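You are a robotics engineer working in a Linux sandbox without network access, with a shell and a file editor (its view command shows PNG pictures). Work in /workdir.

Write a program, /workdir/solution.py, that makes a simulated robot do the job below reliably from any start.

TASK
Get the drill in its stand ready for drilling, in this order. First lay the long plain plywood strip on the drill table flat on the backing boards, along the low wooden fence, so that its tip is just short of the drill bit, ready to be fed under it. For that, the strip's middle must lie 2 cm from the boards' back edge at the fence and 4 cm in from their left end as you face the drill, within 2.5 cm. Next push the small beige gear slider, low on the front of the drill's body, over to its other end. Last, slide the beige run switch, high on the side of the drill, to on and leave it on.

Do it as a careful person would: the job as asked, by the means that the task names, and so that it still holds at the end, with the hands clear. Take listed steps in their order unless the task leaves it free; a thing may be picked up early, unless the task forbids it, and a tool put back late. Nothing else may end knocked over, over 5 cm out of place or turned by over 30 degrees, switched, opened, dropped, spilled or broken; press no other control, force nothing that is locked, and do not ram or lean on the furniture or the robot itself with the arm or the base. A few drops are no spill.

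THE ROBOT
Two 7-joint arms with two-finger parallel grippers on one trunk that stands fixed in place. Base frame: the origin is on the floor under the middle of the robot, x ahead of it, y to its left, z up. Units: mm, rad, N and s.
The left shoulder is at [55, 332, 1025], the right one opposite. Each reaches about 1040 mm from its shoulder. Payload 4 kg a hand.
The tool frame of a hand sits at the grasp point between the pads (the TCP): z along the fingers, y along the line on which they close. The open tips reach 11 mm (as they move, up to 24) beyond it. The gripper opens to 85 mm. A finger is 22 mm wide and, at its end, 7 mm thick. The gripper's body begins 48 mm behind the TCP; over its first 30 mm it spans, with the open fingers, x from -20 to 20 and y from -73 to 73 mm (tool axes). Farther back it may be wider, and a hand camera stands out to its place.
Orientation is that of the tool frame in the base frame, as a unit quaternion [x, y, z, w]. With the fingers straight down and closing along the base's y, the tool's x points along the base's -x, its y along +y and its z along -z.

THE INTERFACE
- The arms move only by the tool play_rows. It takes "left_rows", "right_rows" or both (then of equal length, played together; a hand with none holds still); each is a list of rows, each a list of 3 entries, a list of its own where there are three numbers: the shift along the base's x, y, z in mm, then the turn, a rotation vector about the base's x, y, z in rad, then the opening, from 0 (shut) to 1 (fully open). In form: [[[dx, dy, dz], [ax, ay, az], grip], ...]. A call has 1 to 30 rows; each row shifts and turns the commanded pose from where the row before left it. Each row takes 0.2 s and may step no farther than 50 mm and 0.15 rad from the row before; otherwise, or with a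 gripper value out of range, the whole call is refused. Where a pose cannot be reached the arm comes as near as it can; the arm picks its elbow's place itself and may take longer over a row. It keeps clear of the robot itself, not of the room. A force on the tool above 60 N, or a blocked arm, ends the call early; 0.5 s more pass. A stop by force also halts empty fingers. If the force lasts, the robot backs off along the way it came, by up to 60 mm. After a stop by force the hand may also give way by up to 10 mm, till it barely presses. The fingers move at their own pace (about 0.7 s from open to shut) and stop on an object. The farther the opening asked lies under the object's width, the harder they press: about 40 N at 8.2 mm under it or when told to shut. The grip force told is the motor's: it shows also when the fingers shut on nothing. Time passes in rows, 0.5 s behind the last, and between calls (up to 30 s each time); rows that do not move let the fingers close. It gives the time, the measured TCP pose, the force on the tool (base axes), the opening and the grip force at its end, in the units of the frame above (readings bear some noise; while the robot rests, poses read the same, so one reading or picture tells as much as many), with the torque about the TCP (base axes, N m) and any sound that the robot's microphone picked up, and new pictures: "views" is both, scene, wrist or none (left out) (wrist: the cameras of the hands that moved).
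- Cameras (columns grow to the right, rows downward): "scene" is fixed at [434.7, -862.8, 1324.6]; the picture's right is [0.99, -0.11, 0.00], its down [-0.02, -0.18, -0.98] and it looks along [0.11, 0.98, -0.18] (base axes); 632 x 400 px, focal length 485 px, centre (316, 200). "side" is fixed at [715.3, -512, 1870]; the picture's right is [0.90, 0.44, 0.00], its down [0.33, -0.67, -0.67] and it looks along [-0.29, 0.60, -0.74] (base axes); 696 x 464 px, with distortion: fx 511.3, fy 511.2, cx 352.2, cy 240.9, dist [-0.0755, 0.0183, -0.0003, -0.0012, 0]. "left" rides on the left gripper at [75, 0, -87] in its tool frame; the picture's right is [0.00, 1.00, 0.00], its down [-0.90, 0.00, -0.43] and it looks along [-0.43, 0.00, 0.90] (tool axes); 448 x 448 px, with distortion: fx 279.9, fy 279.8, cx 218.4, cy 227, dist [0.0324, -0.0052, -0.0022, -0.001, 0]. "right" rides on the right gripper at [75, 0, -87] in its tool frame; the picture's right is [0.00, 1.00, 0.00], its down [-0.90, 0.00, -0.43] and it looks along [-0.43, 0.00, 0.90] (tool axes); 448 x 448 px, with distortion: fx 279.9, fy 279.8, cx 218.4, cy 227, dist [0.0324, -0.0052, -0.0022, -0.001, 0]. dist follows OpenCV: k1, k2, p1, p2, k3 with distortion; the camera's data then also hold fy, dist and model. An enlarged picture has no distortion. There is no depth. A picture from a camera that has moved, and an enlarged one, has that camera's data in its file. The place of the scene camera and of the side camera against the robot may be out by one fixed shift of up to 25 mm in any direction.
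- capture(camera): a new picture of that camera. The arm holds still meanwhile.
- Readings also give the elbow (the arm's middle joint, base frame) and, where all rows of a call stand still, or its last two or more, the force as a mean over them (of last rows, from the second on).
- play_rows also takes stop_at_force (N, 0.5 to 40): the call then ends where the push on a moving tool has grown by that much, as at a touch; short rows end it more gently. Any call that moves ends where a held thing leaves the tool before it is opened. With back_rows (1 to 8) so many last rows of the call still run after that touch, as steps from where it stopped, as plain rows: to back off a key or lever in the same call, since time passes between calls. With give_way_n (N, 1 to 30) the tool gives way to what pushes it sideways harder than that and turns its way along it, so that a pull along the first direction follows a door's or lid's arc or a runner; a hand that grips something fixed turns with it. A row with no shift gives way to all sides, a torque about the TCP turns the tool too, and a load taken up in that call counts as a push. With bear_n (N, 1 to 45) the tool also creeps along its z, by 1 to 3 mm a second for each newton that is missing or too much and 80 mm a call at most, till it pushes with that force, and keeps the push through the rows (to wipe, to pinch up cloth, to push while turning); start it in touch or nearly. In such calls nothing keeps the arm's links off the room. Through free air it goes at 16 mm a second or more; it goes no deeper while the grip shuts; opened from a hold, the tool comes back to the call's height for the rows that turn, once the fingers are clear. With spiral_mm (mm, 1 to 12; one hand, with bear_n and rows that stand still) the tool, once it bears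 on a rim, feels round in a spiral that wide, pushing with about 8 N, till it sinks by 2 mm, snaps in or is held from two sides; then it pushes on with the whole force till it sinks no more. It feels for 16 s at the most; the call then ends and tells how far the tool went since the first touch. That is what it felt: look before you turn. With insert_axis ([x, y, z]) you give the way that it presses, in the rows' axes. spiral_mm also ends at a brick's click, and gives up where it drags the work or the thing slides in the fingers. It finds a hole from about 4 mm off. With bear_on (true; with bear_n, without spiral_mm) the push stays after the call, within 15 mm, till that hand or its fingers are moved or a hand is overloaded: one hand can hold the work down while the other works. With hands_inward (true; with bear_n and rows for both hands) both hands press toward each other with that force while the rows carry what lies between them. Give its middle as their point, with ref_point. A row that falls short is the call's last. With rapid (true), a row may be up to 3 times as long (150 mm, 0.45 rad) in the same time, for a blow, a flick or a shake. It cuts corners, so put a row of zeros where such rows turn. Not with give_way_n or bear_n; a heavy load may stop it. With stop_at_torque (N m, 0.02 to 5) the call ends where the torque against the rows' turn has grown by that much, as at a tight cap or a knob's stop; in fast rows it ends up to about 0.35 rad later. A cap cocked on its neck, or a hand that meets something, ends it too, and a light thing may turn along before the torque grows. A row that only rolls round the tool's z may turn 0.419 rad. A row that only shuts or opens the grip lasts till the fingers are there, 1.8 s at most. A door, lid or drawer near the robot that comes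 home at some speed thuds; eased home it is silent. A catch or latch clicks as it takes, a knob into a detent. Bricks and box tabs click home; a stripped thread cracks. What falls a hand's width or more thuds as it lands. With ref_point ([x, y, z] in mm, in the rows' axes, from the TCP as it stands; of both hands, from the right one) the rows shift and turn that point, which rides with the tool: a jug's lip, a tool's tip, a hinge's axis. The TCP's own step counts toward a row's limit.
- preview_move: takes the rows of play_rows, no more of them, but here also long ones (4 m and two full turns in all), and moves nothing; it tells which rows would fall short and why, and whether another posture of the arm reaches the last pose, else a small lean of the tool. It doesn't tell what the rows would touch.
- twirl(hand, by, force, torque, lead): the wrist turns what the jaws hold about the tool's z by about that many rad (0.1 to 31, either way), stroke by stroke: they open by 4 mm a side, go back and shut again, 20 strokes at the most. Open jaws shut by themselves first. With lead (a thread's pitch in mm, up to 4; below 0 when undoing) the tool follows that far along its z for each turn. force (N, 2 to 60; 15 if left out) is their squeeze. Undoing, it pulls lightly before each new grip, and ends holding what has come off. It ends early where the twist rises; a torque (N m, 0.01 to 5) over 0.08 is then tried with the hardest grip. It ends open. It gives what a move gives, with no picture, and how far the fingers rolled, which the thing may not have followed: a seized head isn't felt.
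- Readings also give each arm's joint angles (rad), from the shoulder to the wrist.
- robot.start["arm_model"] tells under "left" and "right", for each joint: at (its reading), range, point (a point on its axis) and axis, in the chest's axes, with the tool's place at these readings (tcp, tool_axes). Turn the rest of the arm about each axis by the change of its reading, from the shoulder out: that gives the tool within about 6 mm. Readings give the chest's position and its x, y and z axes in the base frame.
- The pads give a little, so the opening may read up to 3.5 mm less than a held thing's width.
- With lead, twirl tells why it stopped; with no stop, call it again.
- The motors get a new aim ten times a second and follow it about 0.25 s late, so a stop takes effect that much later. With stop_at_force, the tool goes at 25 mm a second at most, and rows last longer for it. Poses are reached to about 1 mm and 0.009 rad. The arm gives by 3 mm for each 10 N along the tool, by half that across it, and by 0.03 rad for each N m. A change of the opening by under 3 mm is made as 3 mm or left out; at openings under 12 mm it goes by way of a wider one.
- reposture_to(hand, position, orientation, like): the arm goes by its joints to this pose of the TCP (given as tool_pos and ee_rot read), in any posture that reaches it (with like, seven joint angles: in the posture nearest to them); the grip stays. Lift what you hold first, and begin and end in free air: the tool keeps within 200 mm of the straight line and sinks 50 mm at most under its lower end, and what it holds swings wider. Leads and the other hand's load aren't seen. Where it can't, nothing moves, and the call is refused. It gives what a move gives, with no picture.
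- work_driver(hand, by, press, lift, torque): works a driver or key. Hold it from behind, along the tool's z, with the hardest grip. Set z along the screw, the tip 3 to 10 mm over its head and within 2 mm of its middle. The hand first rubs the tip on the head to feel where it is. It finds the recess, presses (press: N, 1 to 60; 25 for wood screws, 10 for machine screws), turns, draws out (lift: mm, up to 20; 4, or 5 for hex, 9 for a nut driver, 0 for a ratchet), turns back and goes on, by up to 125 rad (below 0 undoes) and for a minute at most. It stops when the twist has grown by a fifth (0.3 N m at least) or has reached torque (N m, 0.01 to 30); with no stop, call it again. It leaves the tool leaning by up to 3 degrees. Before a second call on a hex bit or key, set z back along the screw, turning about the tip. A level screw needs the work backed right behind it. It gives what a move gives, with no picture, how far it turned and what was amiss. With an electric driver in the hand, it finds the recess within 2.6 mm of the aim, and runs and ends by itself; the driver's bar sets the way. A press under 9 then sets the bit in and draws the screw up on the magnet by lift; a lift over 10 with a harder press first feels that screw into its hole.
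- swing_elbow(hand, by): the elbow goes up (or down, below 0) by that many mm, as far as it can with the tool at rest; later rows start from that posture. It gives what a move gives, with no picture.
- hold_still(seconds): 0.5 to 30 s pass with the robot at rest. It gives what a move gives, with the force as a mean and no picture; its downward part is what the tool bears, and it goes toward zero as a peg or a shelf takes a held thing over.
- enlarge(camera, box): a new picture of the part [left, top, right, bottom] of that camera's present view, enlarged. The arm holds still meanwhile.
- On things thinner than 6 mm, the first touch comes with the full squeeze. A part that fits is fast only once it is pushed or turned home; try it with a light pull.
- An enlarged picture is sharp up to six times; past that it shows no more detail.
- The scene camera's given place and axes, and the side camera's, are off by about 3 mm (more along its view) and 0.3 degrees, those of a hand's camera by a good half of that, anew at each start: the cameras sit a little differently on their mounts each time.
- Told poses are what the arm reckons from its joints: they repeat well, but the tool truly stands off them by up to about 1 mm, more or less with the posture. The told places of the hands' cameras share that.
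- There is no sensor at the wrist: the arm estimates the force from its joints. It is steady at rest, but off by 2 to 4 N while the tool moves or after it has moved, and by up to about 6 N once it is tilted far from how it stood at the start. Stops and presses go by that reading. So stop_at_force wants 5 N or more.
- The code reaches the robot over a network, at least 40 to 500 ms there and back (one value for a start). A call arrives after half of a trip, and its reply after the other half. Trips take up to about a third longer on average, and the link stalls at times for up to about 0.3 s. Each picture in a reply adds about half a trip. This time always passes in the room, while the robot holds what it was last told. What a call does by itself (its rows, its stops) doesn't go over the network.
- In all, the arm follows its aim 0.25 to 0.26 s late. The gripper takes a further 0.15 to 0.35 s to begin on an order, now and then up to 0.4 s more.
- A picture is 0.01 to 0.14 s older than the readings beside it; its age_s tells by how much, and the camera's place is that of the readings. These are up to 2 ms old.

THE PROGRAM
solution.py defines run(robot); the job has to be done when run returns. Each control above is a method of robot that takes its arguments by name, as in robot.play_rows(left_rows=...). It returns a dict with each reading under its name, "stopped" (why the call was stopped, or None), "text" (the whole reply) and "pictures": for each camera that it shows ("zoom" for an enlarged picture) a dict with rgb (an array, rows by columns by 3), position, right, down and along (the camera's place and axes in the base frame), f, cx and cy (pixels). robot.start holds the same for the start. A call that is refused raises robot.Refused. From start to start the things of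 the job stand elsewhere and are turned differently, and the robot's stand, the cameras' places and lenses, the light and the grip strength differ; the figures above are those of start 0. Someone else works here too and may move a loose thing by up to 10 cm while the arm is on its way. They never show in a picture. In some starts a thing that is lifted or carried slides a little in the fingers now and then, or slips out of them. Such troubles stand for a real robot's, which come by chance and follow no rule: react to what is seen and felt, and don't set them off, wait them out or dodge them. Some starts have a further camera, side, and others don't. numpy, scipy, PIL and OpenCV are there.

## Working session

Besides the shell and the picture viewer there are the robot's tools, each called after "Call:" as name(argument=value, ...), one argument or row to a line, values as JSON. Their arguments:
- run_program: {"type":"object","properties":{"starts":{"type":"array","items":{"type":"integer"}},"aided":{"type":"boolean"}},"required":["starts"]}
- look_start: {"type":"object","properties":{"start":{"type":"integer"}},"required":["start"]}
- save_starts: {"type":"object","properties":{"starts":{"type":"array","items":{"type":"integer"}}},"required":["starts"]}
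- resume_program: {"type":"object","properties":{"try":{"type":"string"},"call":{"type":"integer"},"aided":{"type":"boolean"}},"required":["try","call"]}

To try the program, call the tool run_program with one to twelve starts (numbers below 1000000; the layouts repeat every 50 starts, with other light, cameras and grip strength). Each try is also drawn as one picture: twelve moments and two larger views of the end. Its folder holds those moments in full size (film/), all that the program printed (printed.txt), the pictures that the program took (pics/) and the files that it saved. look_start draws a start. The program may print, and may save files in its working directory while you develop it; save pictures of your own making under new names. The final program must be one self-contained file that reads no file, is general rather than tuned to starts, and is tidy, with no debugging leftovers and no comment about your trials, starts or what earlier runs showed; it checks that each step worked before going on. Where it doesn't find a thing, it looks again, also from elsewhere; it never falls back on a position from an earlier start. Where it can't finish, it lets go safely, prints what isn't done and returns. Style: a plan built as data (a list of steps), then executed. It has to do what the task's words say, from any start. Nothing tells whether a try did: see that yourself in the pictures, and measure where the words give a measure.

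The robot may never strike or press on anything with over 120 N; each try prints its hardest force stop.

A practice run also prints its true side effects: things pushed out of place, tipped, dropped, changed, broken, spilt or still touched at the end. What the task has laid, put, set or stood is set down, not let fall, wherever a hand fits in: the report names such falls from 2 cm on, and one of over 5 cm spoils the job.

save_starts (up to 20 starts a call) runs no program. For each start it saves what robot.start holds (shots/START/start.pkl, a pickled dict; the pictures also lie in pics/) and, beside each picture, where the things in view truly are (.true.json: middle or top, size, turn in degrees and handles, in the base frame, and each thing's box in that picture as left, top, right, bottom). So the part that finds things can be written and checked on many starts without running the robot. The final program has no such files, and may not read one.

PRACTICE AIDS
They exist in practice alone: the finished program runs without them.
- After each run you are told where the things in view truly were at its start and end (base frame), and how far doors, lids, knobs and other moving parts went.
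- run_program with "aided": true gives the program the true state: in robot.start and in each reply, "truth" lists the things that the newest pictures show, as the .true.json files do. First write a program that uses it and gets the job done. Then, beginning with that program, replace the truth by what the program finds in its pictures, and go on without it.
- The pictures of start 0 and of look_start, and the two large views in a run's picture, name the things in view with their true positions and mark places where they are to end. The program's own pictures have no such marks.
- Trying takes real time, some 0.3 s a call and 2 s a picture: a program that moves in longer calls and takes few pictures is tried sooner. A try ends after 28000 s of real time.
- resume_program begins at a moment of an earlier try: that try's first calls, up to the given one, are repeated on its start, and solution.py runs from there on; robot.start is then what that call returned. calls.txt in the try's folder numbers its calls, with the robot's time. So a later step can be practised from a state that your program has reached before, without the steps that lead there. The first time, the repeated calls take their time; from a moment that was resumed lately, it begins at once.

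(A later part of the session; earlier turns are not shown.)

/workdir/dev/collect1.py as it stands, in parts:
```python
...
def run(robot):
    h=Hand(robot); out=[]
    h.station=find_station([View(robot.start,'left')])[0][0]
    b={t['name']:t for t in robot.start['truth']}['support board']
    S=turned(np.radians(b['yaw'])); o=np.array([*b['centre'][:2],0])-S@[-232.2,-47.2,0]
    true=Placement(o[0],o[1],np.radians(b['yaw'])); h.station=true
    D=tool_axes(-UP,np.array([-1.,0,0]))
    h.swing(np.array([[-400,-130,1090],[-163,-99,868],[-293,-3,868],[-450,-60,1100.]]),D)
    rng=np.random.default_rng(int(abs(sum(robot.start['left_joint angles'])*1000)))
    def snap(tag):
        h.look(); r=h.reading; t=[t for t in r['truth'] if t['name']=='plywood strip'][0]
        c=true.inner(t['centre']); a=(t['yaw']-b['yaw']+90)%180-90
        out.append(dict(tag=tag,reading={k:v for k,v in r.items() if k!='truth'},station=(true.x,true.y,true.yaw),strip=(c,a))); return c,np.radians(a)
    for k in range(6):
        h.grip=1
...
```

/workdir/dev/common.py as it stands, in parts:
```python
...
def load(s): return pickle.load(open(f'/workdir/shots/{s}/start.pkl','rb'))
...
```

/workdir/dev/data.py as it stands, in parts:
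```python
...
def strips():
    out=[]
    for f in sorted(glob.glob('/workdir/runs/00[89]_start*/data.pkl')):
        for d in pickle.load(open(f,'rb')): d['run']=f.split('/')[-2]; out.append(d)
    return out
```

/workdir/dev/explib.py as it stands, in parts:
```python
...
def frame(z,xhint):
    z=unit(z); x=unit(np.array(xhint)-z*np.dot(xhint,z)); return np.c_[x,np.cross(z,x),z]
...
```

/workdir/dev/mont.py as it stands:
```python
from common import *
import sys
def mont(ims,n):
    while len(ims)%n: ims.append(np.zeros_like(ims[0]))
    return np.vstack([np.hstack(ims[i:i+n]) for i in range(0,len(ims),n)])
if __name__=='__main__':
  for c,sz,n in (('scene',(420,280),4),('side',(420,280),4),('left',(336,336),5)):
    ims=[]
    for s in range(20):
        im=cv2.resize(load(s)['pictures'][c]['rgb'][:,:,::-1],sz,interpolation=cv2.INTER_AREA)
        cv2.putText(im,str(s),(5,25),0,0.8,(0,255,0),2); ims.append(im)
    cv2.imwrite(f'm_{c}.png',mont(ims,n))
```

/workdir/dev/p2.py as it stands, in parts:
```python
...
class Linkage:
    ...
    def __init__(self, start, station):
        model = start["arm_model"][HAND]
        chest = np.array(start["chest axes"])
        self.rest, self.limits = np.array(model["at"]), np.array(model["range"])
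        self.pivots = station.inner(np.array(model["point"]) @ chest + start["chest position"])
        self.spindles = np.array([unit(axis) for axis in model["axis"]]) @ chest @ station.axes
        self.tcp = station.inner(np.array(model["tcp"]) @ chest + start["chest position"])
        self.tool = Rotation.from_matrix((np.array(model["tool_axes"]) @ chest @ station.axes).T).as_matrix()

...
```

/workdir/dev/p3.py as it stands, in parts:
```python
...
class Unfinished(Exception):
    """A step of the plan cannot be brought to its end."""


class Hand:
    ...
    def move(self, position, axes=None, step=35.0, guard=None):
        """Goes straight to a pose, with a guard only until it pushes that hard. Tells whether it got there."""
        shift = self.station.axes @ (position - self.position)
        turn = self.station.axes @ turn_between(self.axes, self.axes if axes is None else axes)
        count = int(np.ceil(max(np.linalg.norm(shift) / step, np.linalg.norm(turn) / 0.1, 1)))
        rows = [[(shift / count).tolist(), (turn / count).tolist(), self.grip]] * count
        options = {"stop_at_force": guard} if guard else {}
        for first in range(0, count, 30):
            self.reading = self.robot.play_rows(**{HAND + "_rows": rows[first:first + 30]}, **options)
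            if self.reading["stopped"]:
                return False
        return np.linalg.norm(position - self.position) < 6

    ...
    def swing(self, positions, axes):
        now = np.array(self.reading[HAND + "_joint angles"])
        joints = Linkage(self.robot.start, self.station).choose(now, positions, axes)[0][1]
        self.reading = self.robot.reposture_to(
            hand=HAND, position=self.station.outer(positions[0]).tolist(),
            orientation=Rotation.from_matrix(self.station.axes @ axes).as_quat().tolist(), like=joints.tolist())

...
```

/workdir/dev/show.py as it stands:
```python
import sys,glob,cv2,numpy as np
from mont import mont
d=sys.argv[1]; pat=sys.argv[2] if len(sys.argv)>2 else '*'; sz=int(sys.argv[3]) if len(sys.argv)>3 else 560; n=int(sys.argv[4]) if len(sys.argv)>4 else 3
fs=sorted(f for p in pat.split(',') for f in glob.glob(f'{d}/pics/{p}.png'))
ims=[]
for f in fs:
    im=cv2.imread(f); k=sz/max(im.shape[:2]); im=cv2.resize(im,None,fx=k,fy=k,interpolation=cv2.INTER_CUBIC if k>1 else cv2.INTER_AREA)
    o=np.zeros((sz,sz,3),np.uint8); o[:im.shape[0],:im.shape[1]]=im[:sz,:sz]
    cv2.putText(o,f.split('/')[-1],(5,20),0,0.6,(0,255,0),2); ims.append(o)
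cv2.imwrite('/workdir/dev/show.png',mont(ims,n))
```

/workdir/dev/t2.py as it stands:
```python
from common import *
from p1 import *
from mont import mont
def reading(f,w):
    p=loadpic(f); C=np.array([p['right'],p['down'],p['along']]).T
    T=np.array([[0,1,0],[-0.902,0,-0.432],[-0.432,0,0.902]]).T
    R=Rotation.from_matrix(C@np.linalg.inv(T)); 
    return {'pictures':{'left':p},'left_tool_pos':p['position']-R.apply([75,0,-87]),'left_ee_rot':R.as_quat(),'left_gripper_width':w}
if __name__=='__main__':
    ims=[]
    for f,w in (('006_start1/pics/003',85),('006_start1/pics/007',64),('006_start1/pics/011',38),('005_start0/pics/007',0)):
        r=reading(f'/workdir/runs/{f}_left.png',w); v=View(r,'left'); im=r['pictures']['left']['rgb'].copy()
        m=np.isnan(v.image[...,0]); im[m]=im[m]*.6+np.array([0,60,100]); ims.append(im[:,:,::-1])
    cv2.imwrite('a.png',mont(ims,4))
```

View /workdir/dev/a.png

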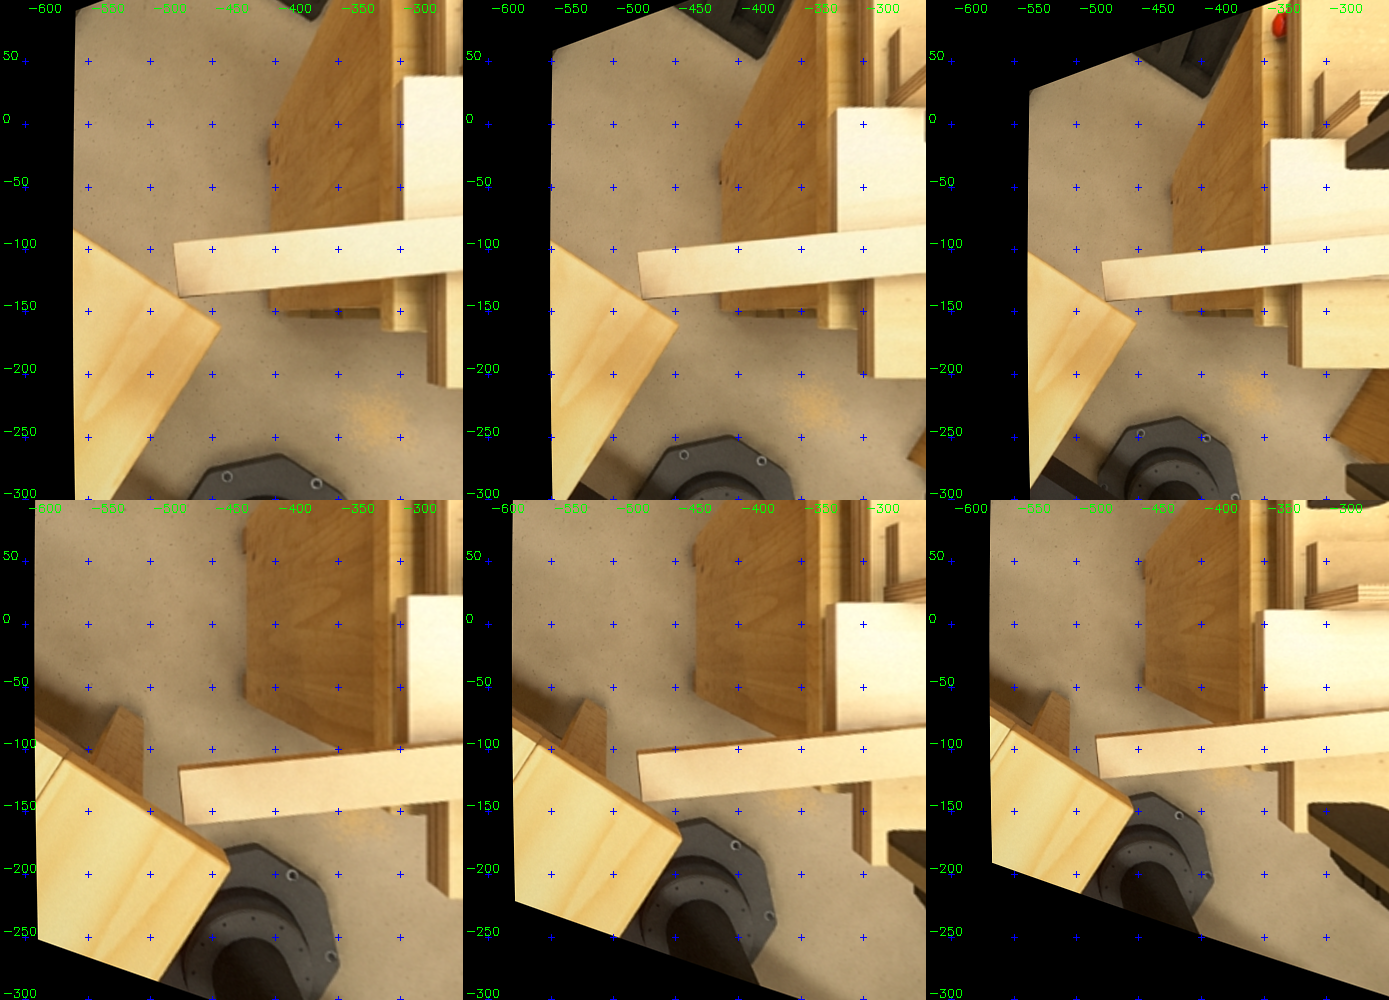

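```bash
cd /workdir; cat > solution.py <<'E'
"""Gets the drill ready: lays the strip along the fence, shifts the gear slider, slides the run switch to on.

The left hand does the work and its camera the looking. The drill station is found first. All later places are in
its frame (mm): the origin lies on the floor under the bit, x runs to the right along the fence, y to the back, z up.
"""
import itertools
from dataclasses import dataclass

import cv2
import numpy as np
from scipy.spatial.transform import Rotation

HAND = "left"
RIGHT, BACK, UP = np.eye(3)


class Unfinished(Exception):
    """A step of the plan cannot be brought to its end."""


# Geometry

def unit(vector):
    return np.asarray(vector, float) / np.linalg.norm(vector)


def turned(yaw):
    cos, sin = np.cos(yaw), np.sin(yaw)
    return np.array([[cos, -sin, 0], [sin, cos, 0], [0, 0, 1]])


def turn_between(axes, goal):
    return Rotation.from_matrix(goal @ axes.T).as_rotvec()


def tool_axes(fingers, camera_side):
    """The tool's axes, as columns, with the fingers along one direction and the camera toward another."""
    z = unit(fingers)
    x = unit(camera_side - z * (camera_side @ z))
    return np.c_[x, np.cross(z, x), z]


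def lattice(xs, ys, zs):
    return np.array(list(itertools.product(xs, ys, zs)), float)


def plane(origin, first, firsts, second, seconds):
    return origin + firsts[:, None, None] * first + seconds[None, :, None] * second


@dataclass(frozen=True)
class Placement:
    """A frame that is shifted level and turned about the vertical."""
    x: float = 0.0
    y: float = 0.0
    yaw: float = 0.0

    @property
    def origin(self):
        return np.array([self.x, self.y, 0.0])

    @property
    def axes(self):
        return turned(self.yaw)

    def outer(self, points):
        return np.asarray(points, float) @ self.axes.T + self.origin

    def inner(self, points):
        return (np.asarray(points, float) - self.origin) @ self.axes


# The build of the station, the strip and the knobs

TABLE_TOP, BOARD_TOP, FENCE_TOP = 825.0, 843.0, 893.0
BOARDS_LEFT, BOARDS_BACK, FENCE_LEFT = -317.8, 21.3, -268.0

# One end, other end, height. The brighter side lies to the left of the way from the one end to the other.
STATION_EDGES = [
    ((-277.7, -205.3), (222.3, -205.3), TABLE_TOP),                  # table: front
    ((222.3, -205.3), (222.3, -50), TABLE_TOP),                      # table: right
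    ((-277.7, -120), (-277.7, -205.3), TABLE_TOP),                   # table: left, before the boards
    ((-277.7, 190), (-277.7, 60), TABLE_TOP),                        # table: left, behind the fence
    ((-127.5, -125), (-127.5, -205), TABLE_TOP),                     # left track: ruler
    ((-115.3, -205), (-115.3, -125), TABLE_TOP),                     # left track: slot
    ((-98.3, -125), (-98.3, -205), TABLE_TOP),
    ((124.5, -205), (124.5, -125), TABLE_TOP),                       # right track: slot
    ((141.0, -125), (141.0, -205), TABLE_TOP),
    ((BOARDS_LEFT, BOARDS_BACK), (BOARDS_LEFT, -115.7), BOARD_TOP),  # boards: left
    ((-150, BOARDS_BACK), (BOARDS_LEFT, BOARDS_BACK), BOARD_TOP),    # boards: back
]

STRIP_LENGTH, STRIP_WIDTH, STRIP_TOP = 533.0, 38.0, BOARD_TOP + 15
STRIP_GOAL = Placement(BOARDS_LEFT + 40, BOARDS_BACK - 20)
STRIP_AIM = Placement(STRIP_GOAL.x - 2, STRIP_GOAL.y - 4.5)  # a hair off the bit and the fence
GRIP_HEIGHT, LIFT = BOARD_TOP + 25, 11.0
FINGERS_DOWN = tool_axes(-UP, -RIGHT)

# Pairs of places from which the hand's camera overlooks the table; later pairs serve for a second look.
OUTLOOKS = np.array([
    [(-430, -20, 1090), (-420, -140, 1090)],
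    [(-470, 10, 1160), (-450, -170, 1160)],
    [(-330, -10, 1080), (-330, -160, 1080)],
], float)

DRILL_FRONT = unit([0.437, -0.899, 0])
DRILL_LEFT = np.cross(DRILL_FRONT, UP)


@dataclass(frozen=True)
class Knob:
    """A beige knob that slides on the drill's body, and how the shut fingers stand to push it."""
    home: np.ndarray       # middle of its face at the first end
    outward: np.ndarray
    way: np.ndarray        # from the first end to the second
    travel: float
    size: tuple            # along the way, across it
    either_end: bool       # whether it goes to whichever end it is not at, or always to the second
    axes: np.ndarray       # of the tool
    edge: np.ndarray       # middle of the fingertips' upper edge, in the tool frame


GEAR_SLIDER = Knob(
    home=45.5 * DRILL_FRONT + 1092 * UP, outward=DRILL_FRONT, way=UP, travel=22, size=(16, 28), either_end=True,
    axes=tool_axes(-DRILL_FRONT - 0.3 * DRILL_LEFT - 0.09 * UP, UP), edge=np.array([11.0, 0, 24]))
RUN_SWITCH = Knob(
    home=41 * DRILL_LEFT - 8 * DRILL_FRONT + 1237 * UP, outward=DRILL_LEFT, way=-DRILL_FRONT, travel=16,
    size=(8.5, 16.5), either_end=False,
    axes=tool_axes(-DRILL_LEFT - 0.5 * UP, -UP), edge=np.array([-11.0, 0, 24]))
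SHUT_TIPS = lattice((-11, 11), (-7, 7), (24,))


# Seeing

def gripper_parts(width):
    """Groups of points in the tool frame whose convex hulls cover the gripper at this opening."""
    half, tip = width / 2, 26 - 13 * (width / 85) ** 2
    parts = [lattice((-20, 40), (-35, 35), (-75, -65))]
    for side in (-1, 1):
        pad = lattice((-13, 13), (side * (half - 2), side * (half + 10)), (tip - 42, tip))
        knuckle = lattice((-16, 16), (side * (half + 2), side * (half + 24)), (tip - 38,))
        links = lattice((-20, 20), (side * max(half - 22, 0), side * 75), (-62,))
        parts += [np.vstack([pad, knuckle]), np.vstack([links, knuckle])]
    return parts


class View:
    """A hand camera's picture, with the gripper blanked out, that can be read at points of some frame."""

    def __init__(self, reading, frame=Placement(), hand=HAND):
        picture = reading["pictures"][hand]
        self.position = frame.inner(picture["position"])
        self.axes = np.array([picture[key] for key in ("right", "down", "along")]) @ frame.axes
        self.focal = np.array([picture["f"], picture.get("fy", picture["f"])])
        self.centre = np.array([picture["cx"], picture["cy"]])
        self.dist = picture.get("dist", np.zeros(5))
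        self.image = np.log(np.asarray(picture["rgb"], np.float32) + 10)
        tool = Rotation.from_quat(reading[hand + "_ee_rot"])
        blank = np.zeros(self.image.shape[:2], np.uint8)
        for part in gripper_parts(reading[hand + "_gripper_width"]):
            pixels = self.pixels(frame.inner(tool.apply(part) + reading[hand + "_tool_pos"]))
            cv2.fillConvexPoly(blank, cv2.convexHull(pixels.astype(np.int32)), 1)
        self.image[blank > 0] = np.nan

    def pixels(self, points):
        local = (points - self.position) @ self.axes.T
        x, y = np.moveaxis(np.clip(local[..., :2] / np.maximum(local[..., 2:], 1e-3), -2, 2), -1, 0)
        k1, k2, p1, p2, k3 = self.dist
        r = x * x + y * y
        gain = 1 + r * (k1 + r * (k2 + r * k3))
        bent = [x * gain + 2 * p1 * x * y + p2 * (r + 2 * x * x), y * gain + p1 * (r + 2 * y * y) + 2 * p2 * x * y]
        return (np.stack(bent, -1) * self.focal + self.centre).astype(np.float32)

    def colours(self, points):
        """Logarithmic colours at a two-dimensional array of points; NaN where they are out of sight."""
        return cv2.remap(self.image, self.pixels(points), None, cv2.INTER_LINEAR, borderValue=(np.nan,) * 3)


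def box_mean(field, rows, columns):
    return cv2.blur(np.nan_to_num(field), (int(columns) | 1, int(rows) | 1), borderType=cv2.BORDER_CONSTANT)


def difference(field, shift, axis):
    return np.roll(field, -shift, axis) - np.roll(field, shift, axis)


def station_points(spacing):
    """Evenly spaced points on the station's edges, each with the way to its brighter side and its edge's number."""
    points, normals, numbers = [], [], []
    for number, (one, other, z) in enumerate(STATION_EDGES):
        start, span = np.array([*one, z]), np.array([*np.subtract(other, one), 0])
        count = round(np.linalg.norm(span) / spacing)
        points += [start + span * (i + 0.5) / count for i in range(count)]
        normals += [np.cross(UP, unit(span))] * count
        numbers += [number] * count
    return np.array(points), np.array(normals), np.array(numbers)


def guess_station(view, reach=560, cell=4.0, count=6):
    """The placements, of any turn, at which the station's edges agree best with a picture."""
    points, normals, _ = station_points(12)
    middle = points.mean(0) * [1, 1, 0]
    points = points - middle
    ahead = view.position + view.axes[2] * min((view.position[2] - TABLE_TOP) / max(-view.axes[2, 2], 0.1), 700)
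    rim, size = int(np.linalg.norm(points[:, :2], axis=1).max() / cell) + 1, int(2 * reach / cell)
    steps = (np.arange(size + 2 * rim) - rim) * cell - reach
    slopes = {}
    for z in set(points[:, 2]):
        grey = view.colours(plane(np.array([*ahead[:2], z]), RIGHT, steps, BACK, steps)).mean(-1)
        slope = np.nan_to_num(np.stack(np.gradient(cv2.GaussianBlur(grey, (3, 3), 0)), -1))
        slopes[z] = cv2.GaussianBlur(slope / (np.linalg.norm(slope, axis=-1, keepdims=True) + 0.04), (3, 3), 0)
    found = []
    for yaw in np.radians(np.arange(-180, 180, 2)):
        axes, total, rises = turned(yaw), np.zeros((size, size), np.float32), {}
        for point, normal in zip(points @ axes.T, (normals @ axes.T).astype(np.float32)):
            kind, slope = (point[2], *normal), slopes[point[2]]
            if kind not in rises:
                rises[kind] = slope[..., 0] * normal[0] + slope[..., 1] * normal[1]
            i, j = np.rint(point[:2] / cell).astype(int) + rim
            total += rises[kind][i:i + size, j:j + size]
        best = np.array(np.unravel_index(total.argmax(), total.shape))
        found.append((total.max(), Placement(*(ahead[:2] + steps[best + rim] - (axes @ middle)[:2]), yaw)))
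    scores = np.array([score for score, _ in found])
    peaks = np.flatnonzero(scores >= np.maximum(np.roll(scores, 1), np.roll(scores, -1)))
    return [found[i][1] for i in peaks[np.argsort(-scores[peaks])][:count]]


def edge_offsets(view, points, normals, reach):
    """How far along each normal the picture steps most from dark to bright, and by what share (NaN if unseen)."""
    across = np.arange(-reach - 1.5, reach + 1.75, 0.5)
    lines = points[:, None] + across[None, :, None] * normals[:, None]
    along = np.cross(normals, UP)[:, None]
    grey = np.mean([np.exp(view.colours(lines + shift * along)).mean(-1) for shift in (-2, 0, 2)], 0)
    rise = (grey[:, 6:] - grey[:, :-6]) / grey.max(1, keepdims=True)
    strength, rise = rise.max(1), np.nan_to_num(rise)
    near = np.abs(np.arange(rise.shape[1]) - rise.argmax(1)[:, None]) <= 5
    weight = near * np.maximum(rise - 0.6 * rise.max(1, keepdims=True), 0) + 1e-9
    return weight @ across[3:-3] / weight.sum(1), strength


def fit_station(views, station):
    """Snaps the station's edges onto pictures. Gives how many edges show less how many fail to, and the placement."""
    model, model_normals, numbers = station_points(6)
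    for reach in (9, 6, 5):
        points, normals = station.outer(model), model_normals @ station.axes.T
        offsets, strengths = np.concatenate([edge_offsets(view, points, normals, reach) for view in views], 1)
        moves = np.tile(np.c_[normals[:, :2], np.cross(points - station.origin, normals)[:, 2] / 200], (len(views), 1))
        trust, change = np.clip(np.nan_to_num(strengths) / 0.12 - 0.2, 0, 1), np.zeros(3)
        for scale in (reach, reach / 2, reach / 4, 1.0):
            weighted = moves.T * trust / (1 + ((offsets - moves @ change) / scale) ** 2)
            change = np.linalg.solve(weighted @ moves + 0.1 * np.eye(3), weighted @ offsets)
        station = Placement(station.x + change[0], station.y + change[1], station.yaw + change[2] / 200)
    numbers = np.tile(numbers, len(views))
    seen = np.bincount(numbers, np.isfinite(strengths))
    matched = np.bincount(numbers, (np.abs(offsets - moves @ change) < 3) & (np.nan_to_num(strengths) > 0.04))
    return np.sum((2 * matched - seen) / np.maximum(seen, 6)), station


def strip_evidence(colours, cell):
    """For a strip with its middle at each cell: how its sides and left end show, how uneven its top is, and
    what share of it is in sight."""
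    length, width = STRIP_LENGTH / cell[0], STRIP_WIDTH / cell[1]
    across = difference(cv2.GaussianBlur(colours, (1, int(20 / cell[0]) | 1), 0), max(1, round(1.2 / cell[1])), 1)
    along = difference(cv2.GaussianBlur(colours, (int(10 / cell[1]) | 1, 1), 0), max(1, round(1.5 / cell[0])), 0)
    side, cross = np.linalg.norm(across, axis=-1), np.linalg.norm(along, axis=-1)
    side = side / (side + 0.12)
    sides = box_mean(np.roll(side, round(width / 2), 1) + np.roll(side, -round(width / 2), 1), length, 1) / 2
    end = np.roll(box_mean(along.mean(-1) / (cross + 0.3), 1, 0.8 * width), round(length / 2), 0)
    uneven = box_mean(side / 2 + 4 * np.clip(cross - 0.06, 0, 1), length - 14 / cell[0], 0.75 * width)
    return np.stack([sides, end, uneven, box_mean(np.isfinite(side).astype(np.float32), length, width)])


def match_strip(views, guess, reach, turns, cell):
    """The strip's best placement about a guess, with how clearly its sides and its left end show there."""
    inner = np.rint(np.divide(reach, cell)).astype(int)
    rim = np.ceil((np.array([STRIP_LENGTH, STRIP_WIDTH]) / 2 + 10) / cell).astype(int)
    alongs, acrosses = (np.arange(-count, count + 1) * step for count, step in zip(inner + rim, cell))
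    matches = []
    for yaw in guess.yaw + np.radians(turns):
        axes = turned(yaw)
        grid = plane(guess.origin + STRIP_TOP * UP, axes[:, 0], alongs, axes[:, 1], acrosses)
        evidence = np.mean([strip_evidence(view.colours(grid), cell) for view in views], 0)
        sides, end, uneven, seen = evidence[:, rim[0]:-rim[0], rim[1]:-rim[1]]
        score = sides + end / 4 - uneven
        best = np.unravel_index(score.argmax(), score.shape)
        strip = Placement(*grid[best[0] + rim[0], best[1] + rim[1], :2], yaw)
        matches.append((score[best], strip, (sides - uneven)[best] / max(seen[best], 0.1), end[best]))
    return max(matches, key=lambda match: match[0])[1:]


def find_strip(views):
    """Searches the whole table for the strip."""
    rough = match_strip(views, Placement(-170, -70), (200, 140), np.arange(-45, 46), (4.0, 2.0))[0]
    strip, sides, end = match_strip(views, rough, (8, 5), np.linspace(-1.4, 1.4, 15), (1.0, 0.5))
    return strip if sides > 0.35 and end > 0.08 else None


def strip_still_at(view, strip):
    found, sides, _ = match_strip([view], strip, (0, 10), np.linspace(-3, 3, 21), (1.0, 0.5))
    return sides > 0.35 and abs(strip.inner(found.origin)[1]) < 5 and abs(found.yaw - strip.yaw) < np.radians(1.2)


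def find_knob(view, knob, cell=0.5, reach=12):
    """The middle of the knob's face: a patch of its size, on its track, that is brighter than all around it."""
    across = np.cross(knob.outward, knob.way)
    length, width = np.divide(knob.size, cell)
    alongs = np.arange(-reach - 25, knob.travel + reach + 25, cell)
    acrosses = np.arange(-reach - 25, reach + 25, cell)
    grid = plane(knob.home, knob.way, alongs, across, acrosses)
    grey = view.colours(grid).mean(-1)
    grey = np.nan_to_num(grey - np.median(np.nan_to_num(grey)))
    share = length * width / ((length + 16) * (width + 16))
    contrast = (box_mean(grey, length, width) - box_mean(grey, length + 16, width + 16)) / (1 - share)
    contrast *= (np.abs(alongs - knob.travel / 2) < knob.travel / 2 + reach)[:, None] & (np.abs(acrosses) < reach)
    best = np.unravel_index(contrast.argmax(), contrast.shape)
    return grid[best] if contrast[best] > 0.5 else None


# Moving

def room_to_station(points):
    """How far points keep from the drill in its stand, from the table, and from the wall behind them."""
    x, y, z = points.T
    beside = np.hypot(x, y - np.clip(y, 0, 190)) - 60
    above = z - 1300 - 5 * np.maximum(y - 90, 0)
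    stand = np.hypot(np.maximum(beside, 0), np.maximum(above, 0))
    return np.min([stand, z - FENCE_TOP, 300 - y])


class Linkage:
    """The arm's kinematics in the station frame, to choose postures by."""

    HAND_POINTS = np.array([(0, 0, 10), (0, 55, -20), (0, -55, -20), (85, 0, -87)], float)

    def __init__(self, start, station):
        model, chest = start["arm_model"][HAND], np.array(start["chest axes"])
        self.rest, self.limits = np.array(model["at"]), np.array(model["range"]).T
        self.pivots = station.inner(np.array(model["point"]) @ chest + start["chest position"])
        self.spindles = np.array([unit(axis) for axis in model["axis"]]) @ chest @ station.axes
        self.tcp = station.inner(np.array(model["tcp"]) @ chest + start["chest position"])
        self.tool = (np.array(model["tool_axes"]) @ chest @ station.axes).T

    def forward(self, joints):
        """The TCP, the tool's axes, and the joints' pivots and axes."""
        turn, shift, pivots, spindles = np.eye(3), np.zeros(3), [], []
        turns = Rotation.from_rotvec(self.spindles * (joints - self.rest)[:, None]).as_matrix()
        for pivot, spindle, joint_turn in zip(self.pivots, self.spindles, turns):
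            pivots.append(turn @ pivot + shift)
            spindles.append(turn @ spindle)
            turn = turn @ joint_turn
            shift = pivots[-1] - turn @ pivot
        return turn @ self.tcp + shift, turn @ self.tool, np.array(pivots), np.array(spindles)

    def solve(self, position, axes, joints):
        for _ in range(50):
            tcp, tool, pivots, spindles = self.forward(joints)
            error = np.r_[(position - tcp) / 300, turn_between(tool, axes)]
            if np.linalg.norm(error) < 2e-3:
                return joints
            jacobian = np.vstack([np.cross(spindles, tcp - pivots).T / 300, spindles.T])
            change = jacobian.T @ np.linalg.solve(jacobian @ jacobian.T + 1e-3 * np.eye(6), error)
            joints = joints + change * min(1, 0.4 / np.abs(change).max())
            joints = np.clip((joints + np.pi) % (2 * np.pi) - np.pi, *self.limits)
        return None

    def clearance(self, joints):
        tcp, tool, pivots, _ = self.forward(joints)
        links = np.vstack([np.linspace(pivots[3], pivots[5], 5), np.linspace(pivots[5], tcp - 60 * tool[:, 2], 4)])
        return min(room_to_station(links) - 60, room_to_station(self.HAND_POINTS @ tool.T + tcp) - 25)

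    def postures(self, now, positions, axes):
        """Joints for the first position, best first: safe to swing to, with room to go on to the other positions."""
        rated = []
        for seed in [now, *np.random.default_rng(0).uniform(*(0.8 * self.limits), (100, 7))]:
            first = self.solve(positions[0], axes, seed)
            if first is None:
                continue
            chain = [first] + [self.solve(position, axes, first) for position in positions[1:]]
            if any(joints is None for joints in chain):
                continue
            chain = np.array(chain)
            margin = min((chain - self.limits[0]).min(), (self.limits[1] - chain).min(), np.abs(chain[:, 5]).min())
            elbow = min(self.forward(joints)[2][3, 2] for joints in chain) - self.pivots[1, 2]
            clearance = min(self.clearance(joints) for joints in np.linspace(now, first, 20))
            if elbow > 50 and clearance > 25:
                comfort = 2 * min(margin, 0.5) + min(clearance, 80) / 80 + min(elbow, 250) / 500
                rated.append((comfort - np.linalg.norm(first - now) / 20, first))
        return [joints for _, joints in sorted(rated, key=lambda entry: -entry[0])]


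class Hand:
    """The working hand, moved in the station frame (the base frame until the station is found)."""

    def __init__(self, robot):
        self.robot = robot
        self.reading = robot.start
        self.station = Placement()
        self.opening = 85.0
        self.loaded = False

    @property
    def position(self):
        return self.station.inner(self.reading[HAND + "_tool_pos"])

    @property
    def axes(self):
        return self.station.axes.T @ Rotation.from_quat(self.reading[HAND + "_ee_rot"]).as_matrix()

    @property
    def holds_strip(self):
        return self.loaded and abs(self.reading[HAND + "_gripper_width"] - STRIP_WIDTH) < 5

    def play(self, count=1, shift=(0, 0, 0), turn=(0, 0, 0), **options):
        row = [[float(x) for x in shift], [float(x) for x in turn], self.opening / 85]
        self.reading = self.robot.play_rows(**{HAND + "_rows": [row] * count}, **options)

    def move(self, position, axes=None, step=35.0, guard=None):
        """Goes straight to a pose; with a guard, only until it pushes that hard. Tells whether it got there."""
        shift = self.station.axes @ (position - self.position)
        turn = self.station.axes @ turn_between(self.axes, self.axes if axes is None else axes)
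        count = int(np.ceil(max(np.linalg.norm(shift) / step, np.linalg.norm(turn) / min(step / 200, 0.12), 1)))
        options = {"stop_at_force": guard} if guard else {}
        for done in range(0, count, 30):
            self.play(min(count - done, 30), shift / count, turn / count, **options)
            if self.reading["stopped"]:
                return False
        return np.linalg.norm(position - self.position) < 8

    def travel(self, position, axes=None, step=35.0):
        """A move through free air, which has to arrive."""
        if not self.move(position, axes, step):
            raise Unfinished(self.reading["stopped"] or "a place is out of the arm's reach")

    def swing(self, positions, axes):
        """Takes a new posture at the first position, one that suits all of them."""
        now = np.array(self.reading[HAND + "_joint angles"])
        for joints in Linkage(self.robot.start, self.station).postures(now, positions, axes)[:6]:
            try:
                self.reading = self.robot.reposture_to(
                    hand=HAND, position=self.station.outer(positions[0]).tolist(), like=joints.tolist(),
                    orientation=Rotation.from_matrix(self.station.axes @ axes).as_quat().tolist())
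            except self.robot.Refused:
                continue
            if self.reading["stopped"]:
                raise Unfinished(self.reading["stopped"])
            return
        raise Unfinished("the arm has no safe posture for it")

    def set_opening(self, opening):
        self.opening = opening
        self.play()

    def look(self):
        self.play(views="wrist")
        return self.reading


# The steps

def searching_views(hand):
    """The hands' pictures at the start, then more from higher up with the hand turned this way and that."""
    yield [View(hand.reading, hand=side) for side in ("left", "right")]
    above, axes = hand.position + 120 * UP, hand.axes
    for yaw in np.radians([0, 45, 90, -45, -90]):
        hand.move(above, turned(yaw) @ axes)
        yield [View(hand.look())]


def locate_station(hand):
    for views in searching_views(hand):
        fits = [fit_station(views, guess) for view in views for guess in guess_station(view)]
        agreement, station = max(fits, key=lambda fit: fit[0])
        if agreement > 4.5:
            hand.station = station
            hand.swing([*OUTLOOKS[0][::-1], (-170, -100, GRIP_HEIGHT), (-300, 0, GRIP_HEIGHT)], FINGERS_DOWN)
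            return
    raise Unfinished("the drill table is nowhere to be seen")


def survey(hand):
    """Looks down on the table from two sides, corrects the station's placement and gives the strip's."""
    hand.opening = 85.0
    for outlooks in OUTLOOKS:
        readings = []
        for outlook in outlooks:
            hand.travel(outlook, FINGERS_DOWN)
            readings.append(hand.look())
        agreement, station = fit_station([View(reading) for reading in readings], hand.station)
        if agreement > 4:
            hand.station = station
            strip = find_strip([View(reading, station) for reading in readings])
            if strip:
                return strip
    raise Unfinished("the strip is not to be seen on the drill table")


def strip_in_place(strip, tolerance, degrees):
    return np.linalg.norm(strip.origin - STRIP_GOAL.origin) < tolerance and abs(strip.yaw) < np.radians(degrees)


def choose_grip(strip):
    """The grip nearest to the strip's middle, in its own frame, that keeps the hand off the fence and the drill."""
    footprint = lattice((-20, 20), np.linspace(-60, 60, 13), (0,))
    for along in range(-25, -240, -5):
        grip = np.array([along, 0, GRIP_HEIGHT])
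        x, y, _ = strip.outer(footprint + grip).T
        if x.max() < -105 and np.all((x < FENCE_LEFT - 10) | (y < BOARDS_BACK - 6)):
            return grip
    raise Unfinished("there is no room to grip the strip")


def take_strip(hand, strip, grip):
    """Grips the strip, unless it is no longer where it was seen."""
    spot, axes = strip.outer(grip), strip.axes @ FINGERS_DOWN
    hand.opening = STRIP_WIDTH + 26
    hand.travel(spot + 90 * UP, axes)
    if not (hand.move(spot + 25 * UP, axes, step=10, guard=10)
            and strip_still_at(View(hand.look(), hand.station), strip)
            and hand.move(spot, axes, step=4, guard=8)):
        return False
    hand.set_opening(STRIP_WIDTH - 13)
    hand.loaded = True
    return hand.holds_strip and strip_still_at(View(hand.look(), hand.station), strip)


def carry_strip(hand, strip, grip):
    """Carries the strip low over the boards, its tip round the bit. Ends early at a touch or a slip."""
    short = STRIP_AIM.x - 10
    route = [
        (strip, LIFT),
        (Placement(strip.x, strip.y, min(strip.yaw, 0)), LIFT),
        (Placement(short, np.clip(strip.y, -45, STRIP_AIM.y)), LIFT),
        (Placement(short, STRIP_AIM.y), LIFT),
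        (STRIP_AIM, 4),
    ]
    for placement, height in route:
        spot = placement.outer(grip) + height * UP
        way = spot - hand.position
        arrived = hand.move(spot, placement.axes @ FINGERS_DOWN, step=5, guard=8)
        if not hand.holds_strip:
            return
        if not arrived:
            hand.move(hand.position - 4 * unit(way), step=2)
            return


def let_go(hand):
    """Sets down the strip if it is in the fingers, opens them and draws the hand back along them."""
    if hand.holds_strip:
        hand.move(np.array([*hand.position[:2], GRIP_HEIGHT - 1]), step=1.5, guard=6)
    if hand.loaded:
        hand.set_opening(STRIP_WIDTH + 16)
        hand.loaded = False
    hand.move(hand.position - 80 * hand.axes[:, 2], step=15)


def lay_strip(hand):
    strip = survey(hand)
    for attempt in range(8):
        if strip_in_place(strip, *((11, 1.5) if attempt < 3 else (18, 3))):
            return
        grip = choose_grip(strip)
        if take_strip(hand, strip, grip):
            carry_strip(hand, strip, grip)
        let_go(hand)
        strip = survey(hand)
    if not strip_in_place(strip, 22, 5):
        raise Unfinished("the strip does not come to lie along the fence")


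def stand_off(knob):
    return knob.home + knob.way * knob.travel / 2 - 165 * knob.axes[:, 2]


def sight_knob(hand, knob):
    for aside in ((0, 0, 0), (0, 25, 30), (-20, -25, 30)):
        hand.travel(stand_off(knob) + knob.axes @ aside, knob.axes)
        face = find_knob(View(hand.look(), hand.station), knob)
        if face is not None:
            return face
    raise Unfinished("the knob is not to be seen")


def push_knob(hand, knob, face, way, distance):
    """Feels for the knob's face with the fingertips, dips them in behind the knob and pushes it to its stop."""
    tips = (SHUT_TIPS - knob.edge) @ knob.axes.T
    over = face + 3 * UP - knob.axes @ knob.edge - knob.outward * (tips @ knob.outward).min()
    hand.travel(over + 30 * knob.outward, knob.axes, step=20)
    if hand.move(over + 10 * knob.outward, knob.axes, step=4, guard=8):
        missed = hand.move(over - 7 * knob.outward, knob.axes, step=1.2, guard=6)
        depth = (hand.position - over) @ knob.outward
        hand.move(over + (depth + 5) * knob.outward, knob.axes, step=4)
        gap = 6
        run_up = gap + knob.size[0] / 2 + (tips @ way).max() + 3 * UP @ way
        behind = over - run_up * way + (depth - 6) * knob.outward
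        if not missed and hand.move(behind + 11 * knob.outward, knob.axes, step=5, guard=8):
            if not hand.move(behind, knob.axes, step=1.5, guard=6):
                behind += ((hand.position - behind) @ knob.outward + 1.5) * knob.outward
                hand.move(behind, knob.axes)
            hand.move(behind + (gap + distance + 4) * way, knob.axes, step=1.5, guard=12)
            hand.move(hand.position - 8 * way + 2 * knob.outward, step=4)
    hand.move(hand.position + 30 * knob.outward, step=10)


def slide_knob(hand, knob):
    ends = [knob.home + knob.way * along - knob.axes @ knob.edge for along in (-25, knob.travel)]
    hand.swing([stand_off(knob) - 25 * knob.axes[:, 2], *ends], knob.axes)
    hand.set_opening(0.0)
    first = face = sight_knob(hand, knob)
    at_second_end = (first - knob.home) @ knob.way > knob.travel / 2
    if at_second_end and not knob.either_end:
        return
    way = -knob.way if at_second_end else knob.way
    for _ in range(4):
        push_knob(hand, knob, face, way, knob.travel - (face - first) @ way)
        face = sight_knob(hand, knob)
        if (face - first) @ way > knob.travel - 2.5:
            return
    raise Unfinished("the knob does not reach its end")


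PLAN = [
    ("find the drill station", locate_station, ()),
    ("lay the strip along the fence", lay_strip, ()),
    ("push the gear slider to its other end", slide_knob, (GEAR_SLIDER,)),
    ("slide the run switch to on", slide_knob, (RUN_SWITCH,)),
]


def run(robot):
    hand = Hand(robot)
    for number, (_, step, arguments) in enumerate(PLAN):
        try:
            step(hand, *arguments)
        except (Unfinished, robot.Refused) as trouble:
            let_go(hand)
            print(f"Not done ({trouble}): " + "; ".join(name for name, _, _ in PLAN[number:]) + ".")
            return
    print("Done: the strip lies along the fence, the gear slider is at its other end and the drill is on.")
E
cd dev; cat > t6.py <<'E'
import sys; sys.path.insert(0,'/workdir')
from solution import *
import common as C, data, time
from t2 import reading
tr=[];fa=[];E=[]
for s in range(40):
    st=C.load(s); S,o=C.station(s); V=[View(st,hand=h) for h in('left','right')]
    F=sorted([fit_station(V,g) for v in V for g in guess_station(v)],key=lambda f:-f[0]); p=F[0][1]
    alt=[f for f in F if np.hypot(f[1].x-p.x,f[1].y-p.y)>20 or abs(f[1].yaw-p.yaw)>.1]
    tr.append(F[0][0]); fa.append(alt[0][0]); E.append([*(S.T@(p.origin-o))[:2],np.degrees(p.yaw-np.arctan2(S[1,0],S[0,0]))])
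print('true',np.round(tr,1)); print('false',np.round(fa,1)); print(np.mean(E,0),np.std(E,0),np.abs(E).max(0))
D=[d for d in data.strips() if d['tag'] in 'AB']
print([round(fit_station([View(e['reading']) for e in D[i:i+2]],Placement(*D[i]['station']))[0],1) for i in range(0,len(D),2)])
S,o=C.station(0); st=Placement(o[0],o[1],np.arctan2(S[1,0],S[0,0]))
for n,k in((7,GEAR_SLIDER),(26,GEAR_SLIDER),(30,RUN_SWITCH),(46,RUN_SWITCH)):
    f=find_knob(View(reading(f'/workdir/runs/005_start0/pics/{n:03d}_left.png',0),st),k); print((f-k.home)@k.way,(f-k.home)@np.cross(k.outward,k.way))
print(DRILL_LEFT)
E
python t6.py | sed 's/np.float64//g'
```

```text
true [ 7.3  5.8  8.3  7.1  7.4 10.3  7.4  6.9  4.3  6.4  4.9  6.5  5.6  5.8
  7.7  6.   6.7  7.   7.   7.4  2.4  6.5  6.8  4.3  6.6  6.8 10.3  6.3
  6.8  4.3  4.2  7.1 10.5  6.4  6.2  3.3  6.5  5.9  6.8  6.5]
false [ 1.   1.8  0.5 -1.2  1.1  1.6  2.1  2.1 -1.   0.   0.6  1.2  1.1  1.8
  0.9 -0.5 -1.   0.4  2.4  1.7  0.3  0.3  0.6  0.5 -0.7 -1.  -0.4  0.9
  0.7 -1.1  0.2  1.2  2.  -1.5  0.5  0.5 -0.3 -1.4  0.5 -0.1]
[-0.50783778  0.38576782  0.18587354] [2.01744526 1.84727334 0.21567323] [5.34628527 5.83029343 0.66089949]
[(7.2), (7.5), (7.2), (7.0), (7.4), (6.4), (6.6), (6.6), (7.2), (6.8), (6.7), (6.4), (6.8), (7.3), (6.8), (7.3), (7.3), (6.5), (7.4), (7.4), (7.2), (7.4), (7.4), (7.5), (7.3), (6.0), (7.3), (7.0), (7.4), (7.3)]
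1.0 0.9999999999999993
23.0 0.9999999999999993
0.0 -1.0
16.0 0.0
[-0.89937332 -0.43718147  0.        ]
```

```bash
cd /workdir; sed -i 's/agreement > 4.5/agreement > 4/' solution.py; cp solution.py dev/master.py; cat > dev/logtail.py <<'E'


# ---- practice logging
_log = open("log.txt", "w")
def _say(*a): print(*a, file=_log, flush=True)
_move = Hand.move
def move(self, position, axes=None, step=35.0, guard=None):
    ok = _move(self, position, axes, step, guard); r = self.reading
    heard = [l for l in r["text"].split("\n") if "heard" in l or "reach" in l]
    _say(" move", np.round(position, 1), "err", np.round(self.position - position, 1), "g", guard, "ok" if ok else (r["stopped"] or "short")[:75],
         "F", np.round(np.array(r["left_contact_force"]) @ self.station.axes, 1), "w", r["left_gripper_width"], "t", r["clock"], *heard)
    return ok
Hand.move = move
_swing = Hand.swing
def swing(self, *a):
    _swing(self, *a); _say("swing", self.reading["left_joint angles"], self.reading["clock"])
Hand.swing = swing
def _wrap(name, show):
    f = globals()[name]
    def g(*a, **k):
        r = f(*a, **k); show(r, *a); return r
    globals()[name] = g
_P = lambda p: "(%.1f %.1f %.2f)" % (p.x, p.y, np.degrees(p.yaw))
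_wrap("match_strip", lambda r, v, g, reach, *a: reach[0] < 100 and _say("strip" if reach[0] else "near", _P(r[0]), "%.2f %.2f" % r[1:]))
_wrap("fit_station", lambda r, *a: r[0] > 2 and _say("station", "%.1f" % r[0], _P(r[1])))
_wrap("find_knob", lambda r, v, k: _say("knob", None if r is None else np.round([(r - k.home) @ k.way, (r - k.home) @ np.cross(k.outward, k.way)], 1)))
_wrap("choose_grip", lambda r, s: _say("grip", r[0]))
E
cat > mk.sh <<'E'
#!/bin/bash
cd /workdir; if [ "$1" = log ]; then cat dev/master.py dev/logtail.py $2 > solution.py; else cp dev/master.py solution.py; fi
E
mv mk.sh dev/; chmod +x dev/mk.sh; dev/mk.sh log
```

```text
(no output)
```

Call:
run_program(
  starts=[40],
)

```text
start 40: the program ran to its end; ended at 205 s after 110 calls; force stops 0; side effects: none; picture: runs/010_start40/film.png
truly, at the start (base frame, mm): plywood strip middle [325.0, 594.0, 850.0], turned -12.0 degrees; support board middle [253.0, 662.0, 834.0], turned -12.0 degrees; gear slider middle [500.0, 619.0, 1091.0], slid to -0.0 (shut 0.0, open 22.0); chuck sleeve middle [490.0, 660.0, 990.0], turned to 0.0 degrees (shut 0.0, open 180.0); drill chuck middle [490.0, 660.0, 981.0], turned to 0.0 degrees (shut 0.0, open 360.0); electric drill middle [478.0, 709.0, 1120.0], slid to -0.0 (shut 0.0, open 48.0); drill bit middle [490.0, 660.0, 920.0], turned -45.0 degrees; drill trigger middle [473.0, 727.0, 1243.0], slid to -0.0 (shut 0.0, open 7.0); backing board middle [494.0, 611.0, 834.0], turned -12.0 degrees; clamp trigger middle [617.0, 672.0, 999.0], turned to -0.0 degrees (shut 0.0, open 14.0); bar clamp middle [619.0, 683.0, 898.0], turned -12.0 degrees
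truly, at the end (base frame, mm): plywood strip middle [325.0, 595.0, 850.0], turned -12.0 degrees; support board middle [253.0, 662.0, 834.0], turned -12.0 degrees; gear slider middle [500.0, 619.0, 1091.0], slid to -0.0 (shut 0.0, open 22.0); sander switch middle [-332.0, 721.0, 1254.0], slid to 0.0 (shut 0.0, open 12.0); clear case lid middle [-324.0, 660.0, 1015.0], turned to 0.0 degrees (shut 0.0, open 120.0); disc sander middle [-347.0, 757.0, 1177.0], turned -45.0 degrees; orange clamp lever middle [435.0, 799.0, 1104.0], turned to -0.0 degrees (shut 0.0, open 80.0); electric drill middle [478.0, 709.0, 1120.0], slid to -0.0 (shut 0.0, open 48.0); drill trigger middle [473.0, 727.0, 1243.0], slid to -0.0 (shut 0.0, open 7.0)
truly, parts that move: gear slider slides from 0 (shut) to 22 (open) mm: -0 at the start, -0 to -0 on the way, -0 at the end; chuck sleeve turns from 0 (shut) to 180 (open) degrees: 0 at the start, 0 to 0 on the way, 0 at the end; drill chuck turns from 0 (shut) to 360 (open) degrees: 0 at the start, 0 to 0 on the way, 0 at the end; electric drill slides from 0 (shut) to 48 (open) mm: -0 at the start, -0 to -0 on the way, -0 at the end; drill trigger slides from 0 (shut) to 7 (open) mm: -0 at the start, -0 to -0 on the way, -0 at the end; clamp trigger turns from 0 (shut) to 14 (open) degrees: -0 at the start, -0 to -0 on the way, -0 at the end; clear case lid turns from 0 (shut) to 120 (open) degrees: 0 at the start, 0 to 0 on the way, 0 at the end; orange clamp lever turns from 0 (shut) to 80 (open) degrees: -0 at the start, -0 to -0 on the way, -0 at the end
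Not done (the strip does not come to lie along the fence): lay the strip along the fence; push the gear slider to its other end; slide the run switch to on.
```

```bash
cd /workdir; head -32 runs/010_start40/log.txt; grep -E 'near|strip' runs/010_start40/log.txt | tail -6; cd dev; ls ../runs/010_start40/pics | grep png | head -12 | tr '\n' ' '; python show.py ../runs/010_start40 '00[5-9]_left,01[0-3]_left' 448 4
```

```text
station 6.9 (492.6 660.7 -12.26)
swing [-1.504, -0.072, 0.089, 1.787, 0.005, 1.424, -1.333] 15.0
 move [-430.  -20. 1090.] err [0.1 0.  0.9] g None ok F [-1.1  0.3  0.8] w 85.2 t 16.4
 move [-420. -140. 1090.] err [-0.2 -0.6 -0.4] g None ok F [-1.9 -1.   0.4] w 85.2 t 18.5
station 6.9 (490.7 659.6 -12.12)
strip (-148.0 -99.5 -0.20) 0.76 0.46
grip -25.0
 move [-173.   -99.4  958. ] err [-0.3  0.1 -0.5] g None ok F [-0.1  0.3 -1. ] w 64.5 t 23.1
 move [-173.   -99.4  893. ] err [-0.6 -0.5  0. ] g 10 ok F [-0.9  0.4  0.5] w 64.5 t 26.2
near (-148.0 -98.5 -0.20) 0.70 0.00
 move [-173.   -99.4  868. ] err [ 0.1 -0.1 -0.3] g 8 ok F [-0.3  0.8 -0.7] w 64.5 t 29.2
near (-148.0 -98.5 -0.20) 0.08 0.00
 move [-172.9  -99.6  867. ] err [-0.1  0.1  0.7] g 6 ok F [-0.   0.2  0.8] w 38.1 t 32.4
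 move [-172.9  -99.5  947.7] err [-0.5 -0.2 -0.1] g None ok F [ 0.  -0.2 -0.5] w 54.3 t 35.3
 move [-430.  -20. 1090.] err [ 0.1 -0.1 -0.6] g None ok F [-0.2  0.5 -0.3] w 85.2 t 37.7
 move [-420. -140. 1090.] err [ 0.3 -0.1  0.5] g None ok F [-0.9 -1.1  0.4] w 85.2 t 39.9
station 6.3 (490.7 659.9 -12.08)
strip (-148.0 -99.5 -0.20) 0.77 0.47
grip -25.0
 move [-173.   -99.4  958. ] err [-0.2 -0.5  0.6] g None ok F [-1.4 -0.6 -0.2] w 64.5 t 45.0
 move [-173.   -99.4  893. ] err [ 0.1  0.4 -0.2] g 10 ok F [-1.  -0.2  0. ] w 64.5 t 48.3
near (-148.0 -99.0 -0.20) 0.70 0.00
 move [-173.   -99.4  868. ] err [ 0.2  0.5 -0.1] g 8 ok F [-0.3  0.1  0.5] w 64.5 t 51.8
near (-148.0 -98.0 -0.20) 0.08 0.00
 move [-172.8  -99.   867. ] err [-0.   0.1  1. ] g 6 ok F [ 0.  -0.5  2.9] w 38.1 t 55.0
 move [-172.7  -98.6  946.8] err [-0.1 -0.7  0.4] g None ok F [-0.4  0.1  0. ] w 54.3 t 58.0
 move [-430.  -20. 1090.] err [-1.1  0.2 -0.6] g None ok F [ 0.6 -0.9 -1.4] w 85.2 t 60.5
 move [-420. -140. 1090.] err [-0.  -0.6  0.4] g None ok F [-2.   1.5 -1. ] w 85.2 t 62.6
station 7.3 (490.6 659.7 -12.08)
strip (-148.0 -99.0 -0.40) 0.77 0.47
grip -25.0
 move [-173.   -98.8  958. ] err [0.1 0.3 0.6] g None ok F [-0.5  0.1  0.1] w 64.5 t 67.9
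near (-148.0 -97.5 -0.40) 0.71 0.00
near (-148.0 -98.5 -1.00) 0.09 0.00
strip (-148.5 -98.9 -0.60) 0.77 0.47
near (-148.5 -97.9 -0.60) 0.71 0.00
near (-148.5 -98.4 -0.90) 0.08 0.00
strip (-148.5 -98.9 -0.60) 0.76 0.47
000_left.png 000_right.png 000_scene.png 000_side.png 004_left.png 006_left.png 010_left.png 014_left.png 020_left.png 022_left.png 027_left.png 030_left.png 
```

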